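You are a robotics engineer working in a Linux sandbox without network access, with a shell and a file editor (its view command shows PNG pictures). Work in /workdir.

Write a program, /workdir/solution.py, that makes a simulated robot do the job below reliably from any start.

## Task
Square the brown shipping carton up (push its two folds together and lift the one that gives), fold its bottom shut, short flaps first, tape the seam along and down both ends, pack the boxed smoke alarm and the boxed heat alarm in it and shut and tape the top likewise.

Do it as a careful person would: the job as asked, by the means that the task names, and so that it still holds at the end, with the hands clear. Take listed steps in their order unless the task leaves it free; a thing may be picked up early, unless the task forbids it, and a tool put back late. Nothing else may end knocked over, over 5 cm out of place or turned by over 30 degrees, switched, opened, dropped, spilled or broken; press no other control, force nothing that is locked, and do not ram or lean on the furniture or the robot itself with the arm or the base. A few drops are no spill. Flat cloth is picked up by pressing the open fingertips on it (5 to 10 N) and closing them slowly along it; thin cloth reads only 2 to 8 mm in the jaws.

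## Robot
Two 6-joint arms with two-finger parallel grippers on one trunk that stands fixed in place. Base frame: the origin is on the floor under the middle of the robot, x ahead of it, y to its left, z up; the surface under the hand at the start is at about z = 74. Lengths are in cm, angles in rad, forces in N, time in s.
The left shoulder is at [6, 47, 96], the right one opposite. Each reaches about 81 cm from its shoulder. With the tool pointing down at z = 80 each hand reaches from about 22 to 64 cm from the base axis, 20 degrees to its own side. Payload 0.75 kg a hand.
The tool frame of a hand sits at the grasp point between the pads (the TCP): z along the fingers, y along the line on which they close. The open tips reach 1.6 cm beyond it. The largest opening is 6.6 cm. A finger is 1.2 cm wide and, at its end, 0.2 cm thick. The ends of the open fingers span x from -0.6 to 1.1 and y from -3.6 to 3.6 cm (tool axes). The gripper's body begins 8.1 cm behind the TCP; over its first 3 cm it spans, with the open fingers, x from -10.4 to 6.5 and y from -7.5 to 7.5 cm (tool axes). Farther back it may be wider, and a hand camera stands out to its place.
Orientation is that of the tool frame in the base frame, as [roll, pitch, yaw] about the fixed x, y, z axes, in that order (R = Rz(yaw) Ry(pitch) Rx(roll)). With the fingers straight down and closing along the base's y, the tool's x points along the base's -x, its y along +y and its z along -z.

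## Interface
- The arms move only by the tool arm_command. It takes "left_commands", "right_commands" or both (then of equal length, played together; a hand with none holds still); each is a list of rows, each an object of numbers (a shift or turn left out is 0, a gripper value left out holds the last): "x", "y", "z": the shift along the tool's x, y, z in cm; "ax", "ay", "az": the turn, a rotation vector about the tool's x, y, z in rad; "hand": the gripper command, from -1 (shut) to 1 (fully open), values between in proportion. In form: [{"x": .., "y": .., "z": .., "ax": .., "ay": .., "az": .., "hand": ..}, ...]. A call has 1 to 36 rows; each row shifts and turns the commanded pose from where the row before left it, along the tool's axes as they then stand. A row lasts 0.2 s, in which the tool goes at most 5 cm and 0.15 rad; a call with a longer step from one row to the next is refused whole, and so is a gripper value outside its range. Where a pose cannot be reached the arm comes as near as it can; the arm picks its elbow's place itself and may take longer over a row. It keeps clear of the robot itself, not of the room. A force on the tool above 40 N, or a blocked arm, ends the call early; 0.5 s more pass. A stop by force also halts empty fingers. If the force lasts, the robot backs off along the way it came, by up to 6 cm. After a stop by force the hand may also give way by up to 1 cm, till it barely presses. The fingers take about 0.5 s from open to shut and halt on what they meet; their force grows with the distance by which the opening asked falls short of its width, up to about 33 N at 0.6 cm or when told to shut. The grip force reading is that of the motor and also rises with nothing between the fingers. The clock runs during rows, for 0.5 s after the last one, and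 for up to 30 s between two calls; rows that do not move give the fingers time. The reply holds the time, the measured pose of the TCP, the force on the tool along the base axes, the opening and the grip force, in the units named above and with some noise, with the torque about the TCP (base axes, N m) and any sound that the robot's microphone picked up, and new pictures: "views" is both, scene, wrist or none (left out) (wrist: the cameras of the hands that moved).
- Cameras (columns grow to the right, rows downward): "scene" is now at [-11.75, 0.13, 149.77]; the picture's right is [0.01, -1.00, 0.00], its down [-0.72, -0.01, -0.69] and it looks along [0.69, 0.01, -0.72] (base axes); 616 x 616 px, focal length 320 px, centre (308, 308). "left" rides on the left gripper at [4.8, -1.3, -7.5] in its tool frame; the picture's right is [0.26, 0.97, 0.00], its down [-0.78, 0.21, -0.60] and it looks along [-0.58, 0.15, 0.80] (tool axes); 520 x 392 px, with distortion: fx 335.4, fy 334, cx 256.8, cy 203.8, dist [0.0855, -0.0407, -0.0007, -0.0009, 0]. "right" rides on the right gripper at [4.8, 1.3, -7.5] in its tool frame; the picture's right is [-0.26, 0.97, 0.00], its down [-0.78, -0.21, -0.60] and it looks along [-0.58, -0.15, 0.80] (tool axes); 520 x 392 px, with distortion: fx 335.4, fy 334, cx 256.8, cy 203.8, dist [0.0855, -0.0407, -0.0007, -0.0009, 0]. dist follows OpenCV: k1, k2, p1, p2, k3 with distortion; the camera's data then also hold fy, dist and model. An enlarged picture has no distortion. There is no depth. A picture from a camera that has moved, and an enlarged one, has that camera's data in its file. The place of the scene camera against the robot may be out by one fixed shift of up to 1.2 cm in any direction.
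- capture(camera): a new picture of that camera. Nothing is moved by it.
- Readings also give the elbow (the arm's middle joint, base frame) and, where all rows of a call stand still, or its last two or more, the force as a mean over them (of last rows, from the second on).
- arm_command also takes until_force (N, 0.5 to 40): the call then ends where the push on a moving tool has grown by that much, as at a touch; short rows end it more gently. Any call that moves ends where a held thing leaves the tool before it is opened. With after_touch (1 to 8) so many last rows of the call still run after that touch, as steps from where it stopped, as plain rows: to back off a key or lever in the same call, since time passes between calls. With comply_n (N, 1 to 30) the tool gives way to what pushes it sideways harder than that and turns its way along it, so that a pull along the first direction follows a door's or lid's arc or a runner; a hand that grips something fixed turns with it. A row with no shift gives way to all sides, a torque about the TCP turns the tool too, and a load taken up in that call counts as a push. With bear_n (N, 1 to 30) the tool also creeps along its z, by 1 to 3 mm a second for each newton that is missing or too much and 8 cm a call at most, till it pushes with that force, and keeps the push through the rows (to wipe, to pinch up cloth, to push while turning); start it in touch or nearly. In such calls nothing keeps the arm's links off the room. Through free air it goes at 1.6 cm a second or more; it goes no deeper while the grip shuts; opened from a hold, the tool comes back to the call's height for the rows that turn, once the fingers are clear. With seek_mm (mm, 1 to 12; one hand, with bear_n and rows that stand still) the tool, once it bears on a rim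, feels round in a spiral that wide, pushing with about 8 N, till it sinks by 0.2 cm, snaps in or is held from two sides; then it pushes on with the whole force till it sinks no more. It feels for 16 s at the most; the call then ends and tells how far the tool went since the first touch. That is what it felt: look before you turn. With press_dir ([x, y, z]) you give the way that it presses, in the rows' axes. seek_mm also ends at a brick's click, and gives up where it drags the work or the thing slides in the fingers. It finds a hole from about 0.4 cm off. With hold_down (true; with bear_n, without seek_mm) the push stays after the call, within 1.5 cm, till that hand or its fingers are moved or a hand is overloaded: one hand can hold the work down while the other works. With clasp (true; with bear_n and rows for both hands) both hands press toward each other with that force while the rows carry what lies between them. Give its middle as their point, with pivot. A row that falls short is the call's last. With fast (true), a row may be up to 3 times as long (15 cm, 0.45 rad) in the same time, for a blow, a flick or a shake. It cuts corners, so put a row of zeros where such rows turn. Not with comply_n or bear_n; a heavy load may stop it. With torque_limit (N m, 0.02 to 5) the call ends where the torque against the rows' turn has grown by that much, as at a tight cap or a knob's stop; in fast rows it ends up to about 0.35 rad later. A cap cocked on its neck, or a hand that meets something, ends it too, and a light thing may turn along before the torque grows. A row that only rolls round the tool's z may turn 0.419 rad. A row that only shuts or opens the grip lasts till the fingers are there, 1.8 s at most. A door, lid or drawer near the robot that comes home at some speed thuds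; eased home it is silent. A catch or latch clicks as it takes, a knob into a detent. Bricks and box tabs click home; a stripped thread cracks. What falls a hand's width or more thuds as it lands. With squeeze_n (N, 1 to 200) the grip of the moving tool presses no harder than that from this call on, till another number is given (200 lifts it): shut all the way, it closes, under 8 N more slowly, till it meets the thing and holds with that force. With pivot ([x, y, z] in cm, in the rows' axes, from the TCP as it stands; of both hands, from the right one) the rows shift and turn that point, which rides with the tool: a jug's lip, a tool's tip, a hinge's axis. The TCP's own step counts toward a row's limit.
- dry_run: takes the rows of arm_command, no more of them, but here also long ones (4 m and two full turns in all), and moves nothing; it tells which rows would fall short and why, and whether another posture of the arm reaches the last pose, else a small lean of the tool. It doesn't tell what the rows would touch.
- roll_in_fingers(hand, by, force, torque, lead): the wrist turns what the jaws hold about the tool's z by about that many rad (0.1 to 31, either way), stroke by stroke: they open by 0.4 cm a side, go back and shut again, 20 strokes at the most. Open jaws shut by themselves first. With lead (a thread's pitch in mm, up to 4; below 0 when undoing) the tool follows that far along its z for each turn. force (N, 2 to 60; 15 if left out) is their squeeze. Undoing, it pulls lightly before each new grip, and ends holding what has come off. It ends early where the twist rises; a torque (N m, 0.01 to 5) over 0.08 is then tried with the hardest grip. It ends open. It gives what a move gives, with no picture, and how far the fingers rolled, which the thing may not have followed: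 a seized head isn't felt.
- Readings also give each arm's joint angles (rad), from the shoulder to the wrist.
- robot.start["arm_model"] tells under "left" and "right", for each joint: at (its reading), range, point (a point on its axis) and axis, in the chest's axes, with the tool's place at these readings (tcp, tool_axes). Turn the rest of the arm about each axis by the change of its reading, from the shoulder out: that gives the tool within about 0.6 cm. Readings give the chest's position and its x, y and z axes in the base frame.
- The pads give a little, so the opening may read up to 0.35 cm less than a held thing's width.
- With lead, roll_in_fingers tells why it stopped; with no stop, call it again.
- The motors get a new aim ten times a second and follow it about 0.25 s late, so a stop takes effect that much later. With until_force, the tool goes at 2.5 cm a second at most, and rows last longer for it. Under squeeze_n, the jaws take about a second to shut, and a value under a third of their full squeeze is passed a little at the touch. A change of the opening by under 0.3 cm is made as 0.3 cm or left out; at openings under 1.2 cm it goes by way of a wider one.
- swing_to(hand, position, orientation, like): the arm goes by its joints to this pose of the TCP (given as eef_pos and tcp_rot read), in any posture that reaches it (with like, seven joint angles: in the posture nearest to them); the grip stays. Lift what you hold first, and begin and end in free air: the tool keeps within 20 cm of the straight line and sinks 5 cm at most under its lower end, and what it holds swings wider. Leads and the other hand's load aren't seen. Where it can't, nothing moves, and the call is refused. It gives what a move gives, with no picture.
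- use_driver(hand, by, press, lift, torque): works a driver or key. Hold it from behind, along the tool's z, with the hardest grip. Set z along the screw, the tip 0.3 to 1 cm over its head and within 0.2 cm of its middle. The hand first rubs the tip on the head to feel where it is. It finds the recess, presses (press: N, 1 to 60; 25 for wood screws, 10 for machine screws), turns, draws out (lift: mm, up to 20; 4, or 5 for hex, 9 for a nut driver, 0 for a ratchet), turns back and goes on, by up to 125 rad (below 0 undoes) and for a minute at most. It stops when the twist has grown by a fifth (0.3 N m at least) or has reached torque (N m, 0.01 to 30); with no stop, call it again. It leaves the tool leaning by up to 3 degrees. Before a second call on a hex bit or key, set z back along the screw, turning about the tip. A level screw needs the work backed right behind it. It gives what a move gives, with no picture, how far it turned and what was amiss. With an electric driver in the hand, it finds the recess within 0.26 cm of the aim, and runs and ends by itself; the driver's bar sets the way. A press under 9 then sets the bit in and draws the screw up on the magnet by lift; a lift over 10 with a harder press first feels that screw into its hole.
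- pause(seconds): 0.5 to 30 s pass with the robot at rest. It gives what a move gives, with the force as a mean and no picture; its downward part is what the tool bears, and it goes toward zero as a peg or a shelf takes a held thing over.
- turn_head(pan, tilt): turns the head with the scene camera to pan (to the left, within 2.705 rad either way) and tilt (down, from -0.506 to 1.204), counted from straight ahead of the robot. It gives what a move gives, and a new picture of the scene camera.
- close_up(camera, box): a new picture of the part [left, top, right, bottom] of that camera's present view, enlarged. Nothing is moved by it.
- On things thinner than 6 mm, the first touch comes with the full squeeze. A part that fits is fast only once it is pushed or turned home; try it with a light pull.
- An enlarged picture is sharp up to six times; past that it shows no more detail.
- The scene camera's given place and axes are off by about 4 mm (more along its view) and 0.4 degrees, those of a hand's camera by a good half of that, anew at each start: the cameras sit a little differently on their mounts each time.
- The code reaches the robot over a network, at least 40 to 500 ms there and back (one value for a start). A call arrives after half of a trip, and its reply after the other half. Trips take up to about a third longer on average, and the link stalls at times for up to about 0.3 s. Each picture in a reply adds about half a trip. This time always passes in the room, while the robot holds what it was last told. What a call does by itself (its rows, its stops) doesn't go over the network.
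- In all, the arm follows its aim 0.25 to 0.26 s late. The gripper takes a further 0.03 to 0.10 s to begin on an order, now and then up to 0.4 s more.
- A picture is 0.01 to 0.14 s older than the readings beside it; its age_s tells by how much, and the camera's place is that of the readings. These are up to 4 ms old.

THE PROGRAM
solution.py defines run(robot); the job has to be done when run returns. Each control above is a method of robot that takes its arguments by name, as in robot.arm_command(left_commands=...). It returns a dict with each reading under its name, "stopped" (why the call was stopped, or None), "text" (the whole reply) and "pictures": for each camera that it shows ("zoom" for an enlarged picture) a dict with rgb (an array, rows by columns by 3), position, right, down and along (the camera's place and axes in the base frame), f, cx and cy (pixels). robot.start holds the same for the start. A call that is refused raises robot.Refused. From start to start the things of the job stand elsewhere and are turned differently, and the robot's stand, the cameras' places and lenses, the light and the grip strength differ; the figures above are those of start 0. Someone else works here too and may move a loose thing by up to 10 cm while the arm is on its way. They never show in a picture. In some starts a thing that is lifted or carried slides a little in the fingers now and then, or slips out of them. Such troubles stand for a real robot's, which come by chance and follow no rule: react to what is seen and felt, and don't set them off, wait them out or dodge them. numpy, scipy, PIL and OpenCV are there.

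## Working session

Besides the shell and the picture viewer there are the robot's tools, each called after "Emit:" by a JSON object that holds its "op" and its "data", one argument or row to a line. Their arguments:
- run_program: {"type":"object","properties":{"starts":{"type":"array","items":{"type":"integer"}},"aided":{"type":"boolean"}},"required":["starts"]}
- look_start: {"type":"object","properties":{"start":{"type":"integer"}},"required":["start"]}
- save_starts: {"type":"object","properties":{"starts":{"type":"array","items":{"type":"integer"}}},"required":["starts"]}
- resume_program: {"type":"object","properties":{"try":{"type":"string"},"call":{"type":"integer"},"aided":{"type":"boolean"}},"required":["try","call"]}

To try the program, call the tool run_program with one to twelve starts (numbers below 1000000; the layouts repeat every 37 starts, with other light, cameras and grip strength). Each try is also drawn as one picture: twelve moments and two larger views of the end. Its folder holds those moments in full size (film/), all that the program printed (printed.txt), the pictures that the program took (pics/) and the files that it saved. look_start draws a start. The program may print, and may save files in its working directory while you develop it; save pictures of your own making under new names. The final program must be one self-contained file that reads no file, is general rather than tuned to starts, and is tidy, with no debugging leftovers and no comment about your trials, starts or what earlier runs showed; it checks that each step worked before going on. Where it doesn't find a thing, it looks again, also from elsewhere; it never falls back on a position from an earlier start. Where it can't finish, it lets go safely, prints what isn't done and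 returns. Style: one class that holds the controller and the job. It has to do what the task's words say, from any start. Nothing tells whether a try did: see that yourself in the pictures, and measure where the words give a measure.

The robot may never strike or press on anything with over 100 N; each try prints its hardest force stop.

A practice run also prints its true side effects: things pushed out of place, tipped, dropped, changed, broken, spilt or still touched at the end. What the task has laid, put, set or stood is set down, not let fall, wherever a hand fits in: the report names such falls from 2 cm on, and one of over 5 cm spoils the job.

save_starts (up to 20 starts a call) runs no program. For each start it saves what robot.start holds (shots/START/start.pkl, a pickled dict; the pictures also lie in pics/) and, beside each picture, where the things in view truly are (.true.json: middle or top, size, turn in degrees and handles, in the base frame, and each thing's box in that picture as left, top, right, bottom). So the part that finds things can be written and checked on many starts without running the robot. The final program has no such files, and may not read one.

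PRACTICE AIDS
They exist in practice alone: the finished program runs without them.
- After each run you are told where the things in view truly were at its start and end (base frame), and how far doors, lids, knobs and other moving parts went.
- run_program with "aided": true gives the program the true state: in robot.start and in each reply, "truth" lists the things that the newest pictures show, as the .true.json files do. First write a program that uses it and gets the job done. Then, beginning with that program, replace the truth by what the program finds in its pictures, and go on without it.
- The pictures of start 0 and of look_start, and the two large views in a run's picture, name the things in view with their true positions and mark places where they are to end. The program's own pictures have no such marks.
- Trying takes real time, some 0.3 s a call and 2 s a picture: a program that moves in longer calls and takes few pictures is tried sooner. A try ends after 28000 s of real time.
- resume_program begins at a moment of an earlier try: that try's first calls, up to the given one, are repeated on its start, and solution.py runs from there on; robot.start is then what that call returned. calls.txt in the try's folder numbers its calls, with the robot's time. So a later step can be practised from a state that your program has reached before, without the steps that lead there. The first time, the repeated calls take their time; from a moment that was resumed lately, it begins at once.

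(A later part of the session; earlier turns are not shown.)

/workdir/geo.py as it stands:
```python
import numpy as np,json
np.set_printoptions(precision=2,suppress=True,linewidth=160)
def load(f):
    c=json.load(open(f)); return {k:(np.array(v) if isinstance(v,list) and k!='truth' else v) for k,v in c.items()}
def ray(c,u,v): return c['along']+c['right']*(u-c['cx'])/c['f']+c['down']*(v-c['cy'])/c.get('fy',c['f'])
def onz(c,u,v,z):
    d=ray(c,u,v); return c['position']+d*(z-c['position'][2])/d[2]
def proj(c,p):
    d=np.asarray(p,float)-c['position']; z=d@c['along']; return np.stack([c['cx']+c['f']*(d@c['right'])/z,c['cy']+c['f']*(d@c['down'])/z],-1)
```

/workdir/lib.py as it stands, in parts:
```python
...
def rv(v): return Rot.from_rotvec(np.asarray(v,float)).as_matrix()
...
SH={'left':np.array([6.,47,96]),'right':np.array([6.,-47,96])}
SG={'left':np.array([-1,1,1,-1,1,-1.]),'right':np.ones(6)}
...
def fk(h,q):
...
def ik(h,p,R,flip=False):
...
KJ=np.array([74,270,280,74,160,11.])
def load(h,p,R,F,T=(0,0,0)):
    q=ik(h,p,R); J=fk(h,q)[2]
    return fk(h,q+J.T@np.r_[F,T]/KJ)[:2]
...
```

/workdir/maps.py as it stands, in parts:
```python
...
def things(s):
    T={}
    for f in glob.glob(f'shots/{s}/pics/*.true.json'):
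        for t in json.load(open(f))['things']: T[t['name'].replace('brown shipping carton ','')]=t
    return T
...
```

```bash
cd /workdir; cat > t5.py <<'EOF'
exec(open('lib.py').read())
import glob
D=json.load(open(sorted(glob.glob('runs/*/d.json'))[-1]))
def feats(h,q):
    p,R,J,el,w=fk(h,q); a=np.asarray(q)*SG[h]; R0=rv([0,0,a[0]]); ax=J[3:].T; pts=[SH[h],SH[h],el,w,w,w]
    g=np.array([0,0,-1.]); com=[el,w,w+R[:,2]*10,w+R[:,2]*10-R[:,0]*10]
    return np.array([[ax[j]@np.cross(c-pts[j],g)/100 if (j<2 or (j==2 and i>0) or i>1) else 0 for i,c in enumerate(com)] for j in range(6)])
for j in range(6):
    X=[];y=[]
    for d in D:
        f=feats(d['h'],d['q'])[j]; X.append(np.r_[f[:3] if j<3 else f[2:],-d['s'][j],SG[d['h']][j]]); y.append((d['m'][j]-d['q'][j])*1000)
    X=np.array(X);y=np.array(y); c=np.linalg.lstsq(X,y,rcond=None)[0]; r=y-X@c
    X2=X[:,-2:]; c2=np.linalg.lstsq(X2,y,rcond=None)[0]
    g=np.abs(X[:,:-2]@c[:-2]); X3=np.c_[X,X[:,-2]*g]; c3=np.linalg.lstsq(X3,y,rcond=None)[0]
    print(j,c,'rms',r.std().round(1),'| const',c2,(y-X2@c2).std().round(1),'| loadfric',c3,(y-X3@c3).std().round(1))
print(np.std([fk(d['h'],d['m'])[0]-d['p'] for d in D],0),np.mean([fk(d['h'],d['m'])[0]-d['p'] for d in D],0))
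EOF
python3 t5.py
```

```text
0 [ 0.    0.    0.    2.77 -4.56] rms 4.8 | const [ 2.77 -4.56] 4.8 | loadfric [ 0.    0.    0.    2.77 -4.56  0.  ] 4.8
1 [ 59.49  -5.45 -16.82   9.68   9.14] rms 4.5 | const [9.68 1.97] 5.3 | loadfric [ 59.49  -5.45 -16.82  14.48   9.14  -0.66] 4.2
2 [  0.    90.59  39.87   7.1  -32.53] rms 4.6 | const [7.1  6.42] 5.0 | loadfric [  0.    90.59  39.87   3.04 -32.53   0.1 ] 4.6
3 [ 38.56 -11.47   3.77  14.63] rms 7.7 | const [ 3.77 14.93] 7.6 | loadfric [ 38.56 -11.47   3.76  14.63   0.01] 7.7
4 [-38.04  23.95   4.53  -0.65] rms 5.1 | const [4.53 0.18] 5.1 | loadfric [-38.04  23.95   3.66  -0.65   0.88] 5.1
5 [   0.   -101.74    2.58   -6.75] rms 6.6 | const [ 2.58 -5.85] 7.2 | loadfric [   0.   -101.74    2.66   -6.75   -0.02] 6.6
[0.02 0.02 0.03] [ 0. -0. -0.]
```

```bash
cd /workdir; cat > t5.py <<'EOF'
exec(open('lib.py').read())
import glob
from scipy.optimize import least_squares
D=json.load(open(sorted(glob.glob('runs/*/d.json'))[-1]))
def feats(h,q):
    p,R,J,el,w=fk(h,q); ax=J[3:].T; pts=[SH[h],SH[h],el,w,w,w]
    g=np.array([0,0,-1.]); c=w+R[:,2]*10
    return np.array([ax[j]@np.cross(c-pts[j],g)/100 for j in range(6)])
P0={'left':np.array([32,72,105.]),'right':np.array([32,-15,106.])}
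def res(x,use):
    out=[]
    for d in D:
        h=d['h']; t=x[:6] if h=='left' else x[6:12]; p,R=fk(h,d['q'])[:2]; Q=rv(t[3:]/1000)
        q=ik(h,P0[h]+Q@(p-P0[h])+t[:3],Q@R); f=feats(h,q)
        out.append((np.array(d['m'])-q)*1000+(x[12:18]+use*x[19:25]*np.abs(f))*np.array(d['s'])-use*x[18]*f/KJ*1000)
    return np.array(out)
for use in(0,1):
    r=least_squares(lambda x:np.r_[res(x,use).ravel(),x*1e-3],np.zeros(25)); x=r.x
    print(x[:6],x[6:12],'fric',x[12:18],'w',x[18],x[19:],'rms',res(x,use).std(0))
EOF
python3 t5.py
```

```text
[ 0.    0.18  0.41 18.2  -2.99 -0.95] [-0.11 -0.04  0.3  10.34 -0.56  0.92] fric [2.77 9.68 7.1  3.77 4.53 2.58] w 0.0 [0. 0. 0. 0. 0. 0.] rms [3.28 4.32 3.68 5.87 3.71 4.58]
[  0.08   0.09   0.6   10.73 -15.75  -1.  ] [ -0.01   0.     0.94  16.85 -15.94   0.19] fric [2.77 0.63 6.74 3.25 4.74 2.58] w 9.20964881235919 [ 0.   28.97  1.14 13.18 -6.62  0.  ] rms [2.47 2.89 3.15 3.24 3.39 3.66]
```

```bash
cd /workdir
cat maps.py | head -40; python3 - <<'EOF'
import json,numpy as np
for i in range(37):
    T={}
    for cam in('left','right','scene'):
        for t in json.load(open(f'shots/{i}/pics/000_{cam}.true.json'))['things']: T[t['name']]=t
    f=lambda n:('%.0f,%.0f/%.0f'%(*T[n]['centre'][:2],T[n]['yaw'])) if n in T else '-'
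    print(i,f('brown shipping carton'),'|',f('boxed smoke alarm'),f('boxed heat alarm'),'| L',f('carton leaflet'),'| G',f('red tape gun'))
EOF
```

```text
import json,pickle,glob,numpy as np,cv2
from geo import *
def things(s):
    T={}
    for f in glob.glob(f'shots/{s}/pics/*.true.json'):
        for t in json.load(open(f))['things']: T[t['name'].replace('brown shipping carton ','')]=t
    return T
if __name__=='__main__':
  ims=[]
  K=2.6
  for s in range(37):
    d=pickle.load(open(f'shots/{s}/start.pkl','rb')); c=d['pictures']['scene']
    u,v=np.meshgrid(np.arange(int(120*K)),np.arange(int(76*K)))
    P=np.stack([90-v/K,45-u/K,np.full(u.shape,74.)],-1)
    q=proj(c,P).astype(np.float32)
    im=cv2.remap(c['rgb'][:,:,::-1].copy(),q[...,0],q[...,1],cv2.INTER_LINEAR)
    im=(255*(im/255.)**0.7).astype(np.uint8)
    def px(x,y): return (int((45-y)*K),int((90-x)*K))
    T=things(s)
    for n in('boxed smoke alarm','boxed heat alarm'):
        if n in T:
            t=T[n]; a=np.radians(t['yaw']); e=np.array([np.cos(a),np.sin(a)]); f=np.array([-e[1],e[0]]); sz=t['size']
            cv2.polylines(im,[np.array([px(*(t['centre'][:2]+e*i*sz[0]/2+f*j*sz[1]/2)) for i,j in((1,1),(1,-1),(-1,-1),(-1,1))])],True,(0,255,0),1)
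    cv2.drawMarker(im,px(35,0),(0,0,255),cv2.MARKER_CROSS,8)
    cv2.putText(im,str(s),(3,15),0,0.55,(0,255,255),2); ims.append(im)
  while len(ims)%6: ims.append(ims[0]*0)
  cv2.imwrite('m.png',np.vstack([np.hstack(ims[i:i+6]) for i in range(0,len(ims),6)]))
0 - | 31,16/143 49,19/123 | L - | G -
1 47,-5/-95 | 50,19/-113 39,30/-177 | L - | G 47,-44/5
2 41,-13/-94 | 37,12/104 48,7/112 | L 73,-25/-106 | G -
3 40,-12/-80 | 29,10/-124 42,14/-58 | L 70,-7/-77 | G -
4 44,-16/-90 | 34,9/22 52,17/49 | L - | G -
5 34,-24/-62 | 31,5/70 49,4/162 | L 72,-32/-100 | G 42,-64/5
6 37,-10/-82 | 35,13/-4 50,17/-153 | L 66,-23/-88 | G 42,-54/5
7 46,-9/-88 | 32,13/-106 60,14/-62 | L - | G -
8 43,-11/-87 | 38,16/49 59,13/152 | L - | G -
9 46,-10/-98 | 32,17/-132 54,13/-31 | L - | G -
10 - | 46,6/-18 57,19/166 | L 78,-20/-93 | G 47,-54/5
11 - | 35,12/169 54,9/33 | L - | G 47,-54/5
12 38,-1/-72 | 32,28/97 47,20/4 | L 75,-9/-100 | G -
13 - | 40,19/-73 56,23/140 | L - | G 42,-44/5
14 - | 47,-0/152 54,11/1 | L - | G -
15 42,-14/-95 | 35,18/-89 52,18/-13 | L - | G -
16 - | 31,2/-2 49,7/-175 | L 70,-19/-90 | G -
17 38,-15/-77 | 40,12/75 52,14/-132 | L - | G -
18 44,-6/-90 | 48,15/-145 49,25/161 | L - | G -
19 - | 38,12/178 61,12/23 | L 70,-18/-82 | G -
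20 46,-21/-98 | 39,6/48 58,5/152 | L - | G -
21 - | 36,12/14 55,16/180 | L - | G -
22 47,-10/-90 | 33,12/73 48,12/43 | L - | G -
23 - | 35,9/108 55,6/-167 | L 74,-15/-91 | G -
24 - | 38,9/-17 61,4/156 | L 78,-34/-87 | G 47,-59/5
25 34,-13/-92 | 30,15/122 49,10/40 | L 76,-17/-85 | G 42,-54/5
26 44,-8/-79 | 42,25/-30 52,13/33 | L - | G -
27 - | 35,9/143 50,5/-54 | L - | G -
28 38,-9/-94 | 33,25/-140 44,10/-11 | L 70,-2/-74 | G -
29 48,-25/-99 | 39,-1/-50 52,-5/87 | L 78,-39/-90 | G 47,-64/5
30 38,-17/-100 | 33,5/35 44,9/91 | L 68,-18/-94 | G 42,-59/5
31 39,-6/-90 | 32,23/-50 49,20/155 | L - | G -
32 - | 32,11/-107 51,17/48 | L 72,-22/-76 | G 42,-54/5
33 - | 56,17/121 32,9/-70 | L - | G -
34 37,-23/-71 | 36,7/104 47,4/-91 | L - | G -
35 43,-10/-118 | 51,11/46 39,25/-82 | L 73,-7/-85 | G -
36 41,-3/-81 | 35,20/150 57,17/160 | L - | G -
```

```bash
cd /workdir; python3 maps.py
```

```text
(no output)
```

View /workdir/m.png

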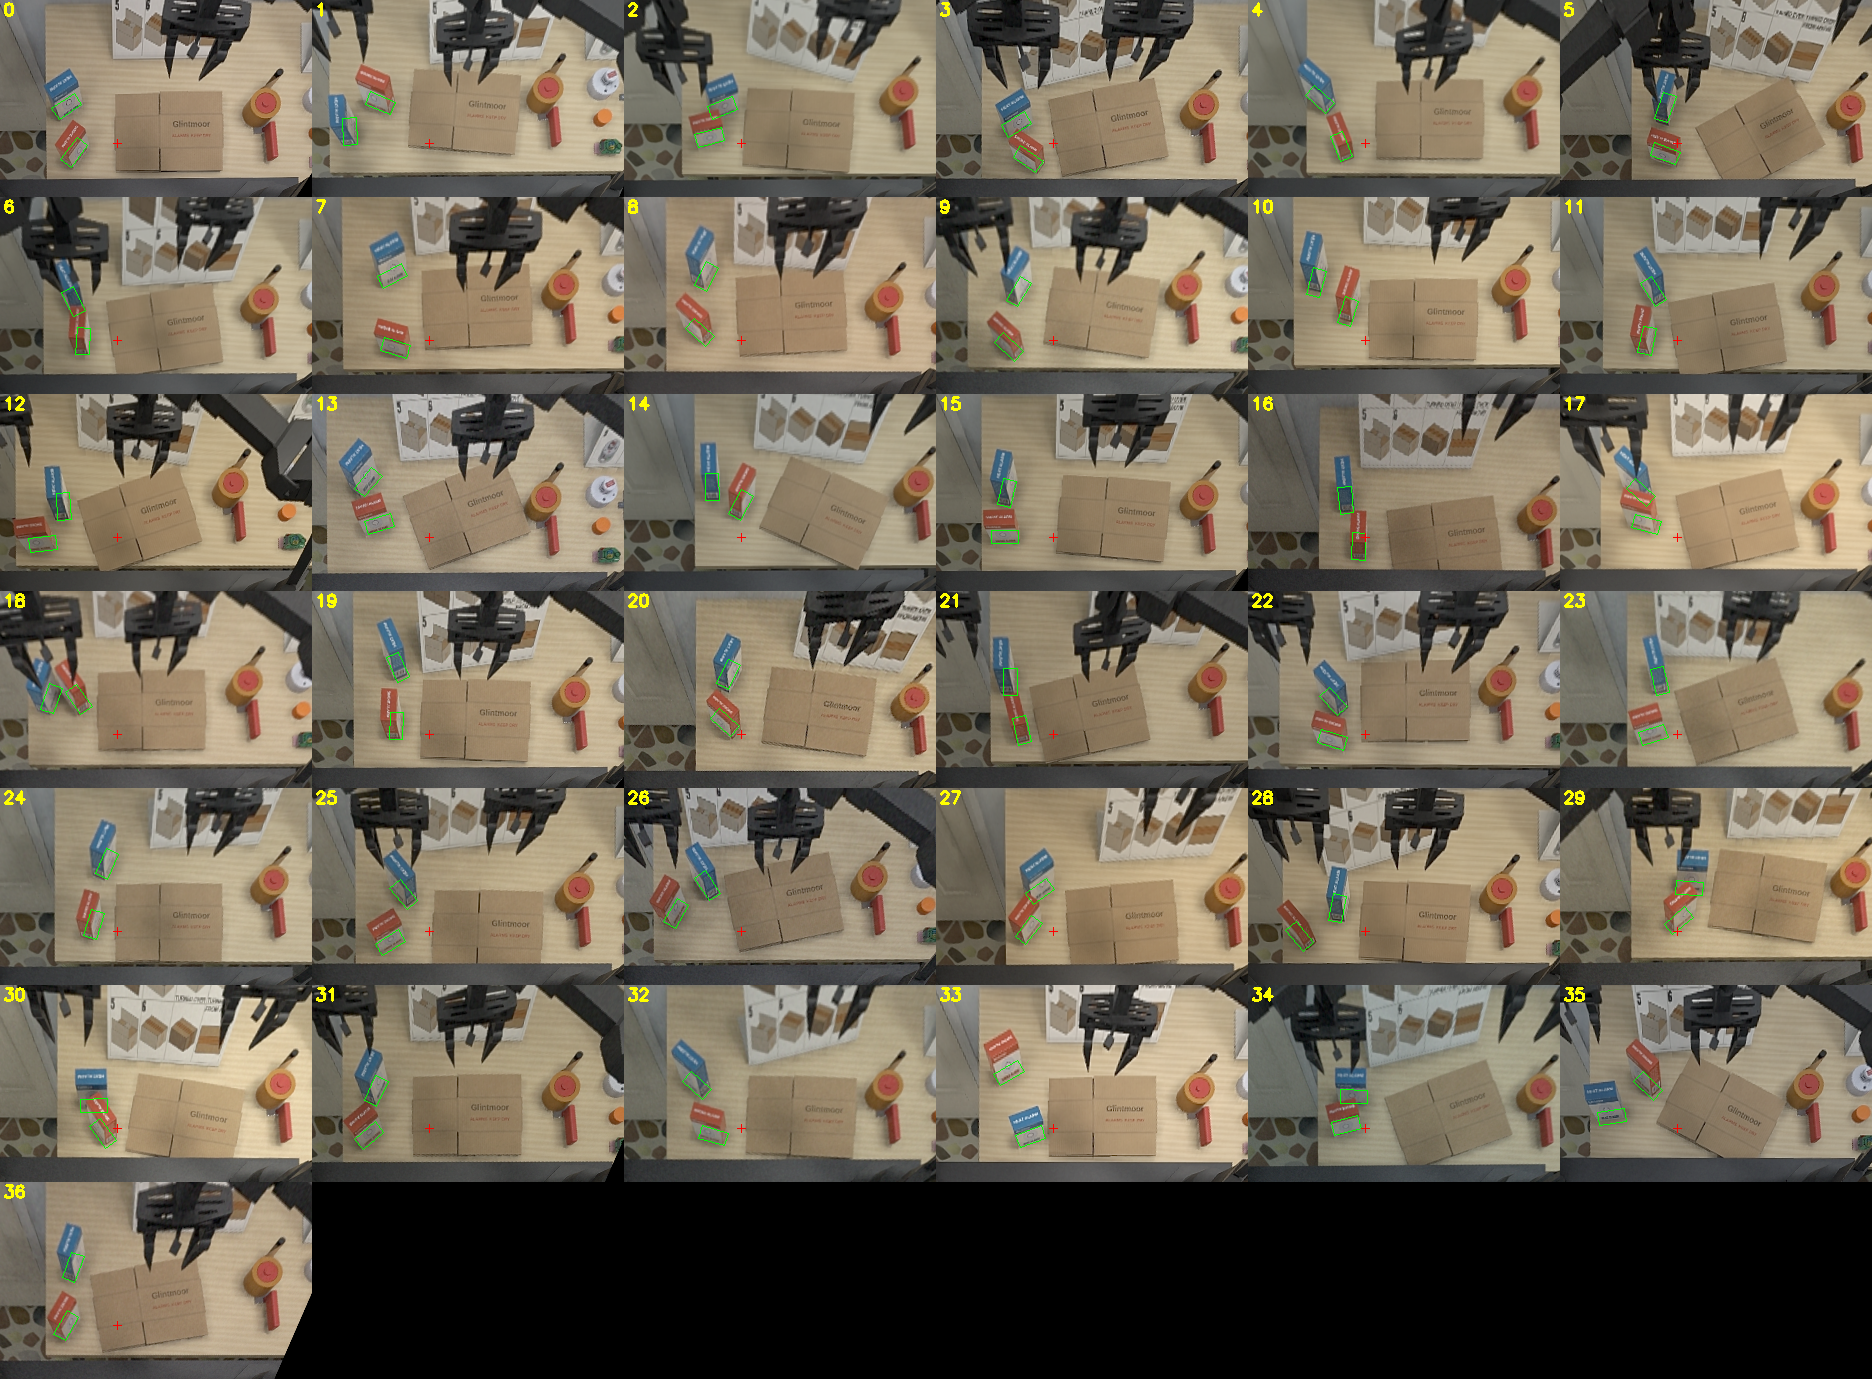

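```bash
cd /workdir
cat geo.py; python3 - <<'EOF'
import pickle,json,glob
d=pickle.load(open('shots/15/start.pkl','rb')); print(d.keys()); print({k:v for k,v in d['pictures']['scene'].items() if k!='rgb'})
from maps import things
zs=set()
for s in range(37):
    T=things(s); zs|={T[n]['centre'][2] for n in T if n.startswith('boxed')}
print(zs); print(things(6)['carton leaflet'], things(6)['red tape gun']); print({n for s in range(37) for n in things(s)})
print([things(s)['carton leaflet']['size'] for s in range(37) if 'carton leaflet' in things(s)][:8])
EOF
python3 - <<'EOF'
import cv2,numpy as np
ims=[cv2.imread(f'/workdir/shots/{s}/pics/000_scene.png') for s in(6,16,27,34)]
cv2.imwrite('/workdir/m.png',np.vstack([np.hstack([cv2.resize(i[190:450,150:616],None,fx=1.7,fy=1.7,interpolation=cv2.INTER_CUBIC) for i in ims[k:k+2]]) for k in(0,2)]))
EOF
```

```text
import numpy as np,json
np.set_printoptions(precision=2,suppress=True,linewidth=160)
def load(f):
    c=json.load(open(f)); return {k:(np.array(v) if isinstance(v,list) and k!='truth' else v) for k,v in c.items()}
def ray(c,u,v): return c['along']+c['right']*(u-c['cx'])/c['f']+c['down']*(v-c['cy'])/c.get('fy',c['f'])
def onz(c,u,v,z):
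    d=ray(c,u,v); return c['position']+d*(z-c['position'][2])/d[2]
def proj(c,p):
    d=np.asarray(p,float)-c['position']; z=d@c['along']; return np.stack([c['cx']+c['f']*(d@c['right'])/z,c['cy']+c['f']*(d@c['down'])/z],-1)
dict_keys(['stopped', 'text', 'time', 'left_eef_pos', 'left_tcp_rot', 'left_force', 'left_ft_torque', 'left_gripper_width', 'left_grasp_force', 'left_joint angles', 'left_elbow', 'right_eef_pos', 'right_tcp_rot', 'right_force', 'right_ft_torque', 'right_gripper_width', 'right_grasp_force', 'right_joint angles', 'right_elbow', 'chest position', 'chest axes', 'head pan, tilt', 'pictures', 'arm_model'])
{'position': array([-11.48,   0.18, 150.22]), 'right': array([ 0.0193, -0.9998,  0.    ]), 'down': array([-0.6867, -0.0132, -0.7269]), 'along': array([ 0.7267,  0.014 , -0.6868]), 'f': 312.6, 'cx': 308.0, 'cy': 308.0, 'age_s': 0.036}
{79.2}
{'name': 'carton leaflet', 'centre': [65.9, -23.1, 87.3], 'size': [42.0, 19.3, 26.5], 'yaw': -88.0, 'tilt': 0, 'foot_top_z': [74.0, 100.5], 'box': [-21, 188, 149, 412]} {'name': 'red tape gun', 'centre': [42.4, -53.8, 76.9], 'size': [30.7, 12.5, 5.8], 'yaw': 5.0, 'tilt': 0, 'foot_top_z': [74.0, 79.8], 'handles': [[33.2, -56.3, 76.9]]}
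{'boxed heat alarm', 'red tape gun', 'boxed smoke alarm', 'front top flap', 'brown shipping carton', 'back wall', 'back bottom flap', 'carton leaflet', 'left bottom flap', 'back top flap', 'front bottom flap', 'inside', 'left top flap', 'left wall'}
[[42.0, 19.3, 26.5], [42.0, 19.3, 26.5], [42.0, 19.3, 26.5], [42.0, 19.3, 26.5], [42.0, 19.3, 26.5], [42.0, 19.3, 26.5], [42.0, 19.3, 26.5], [42.0, 19.3, 26.5]]
```

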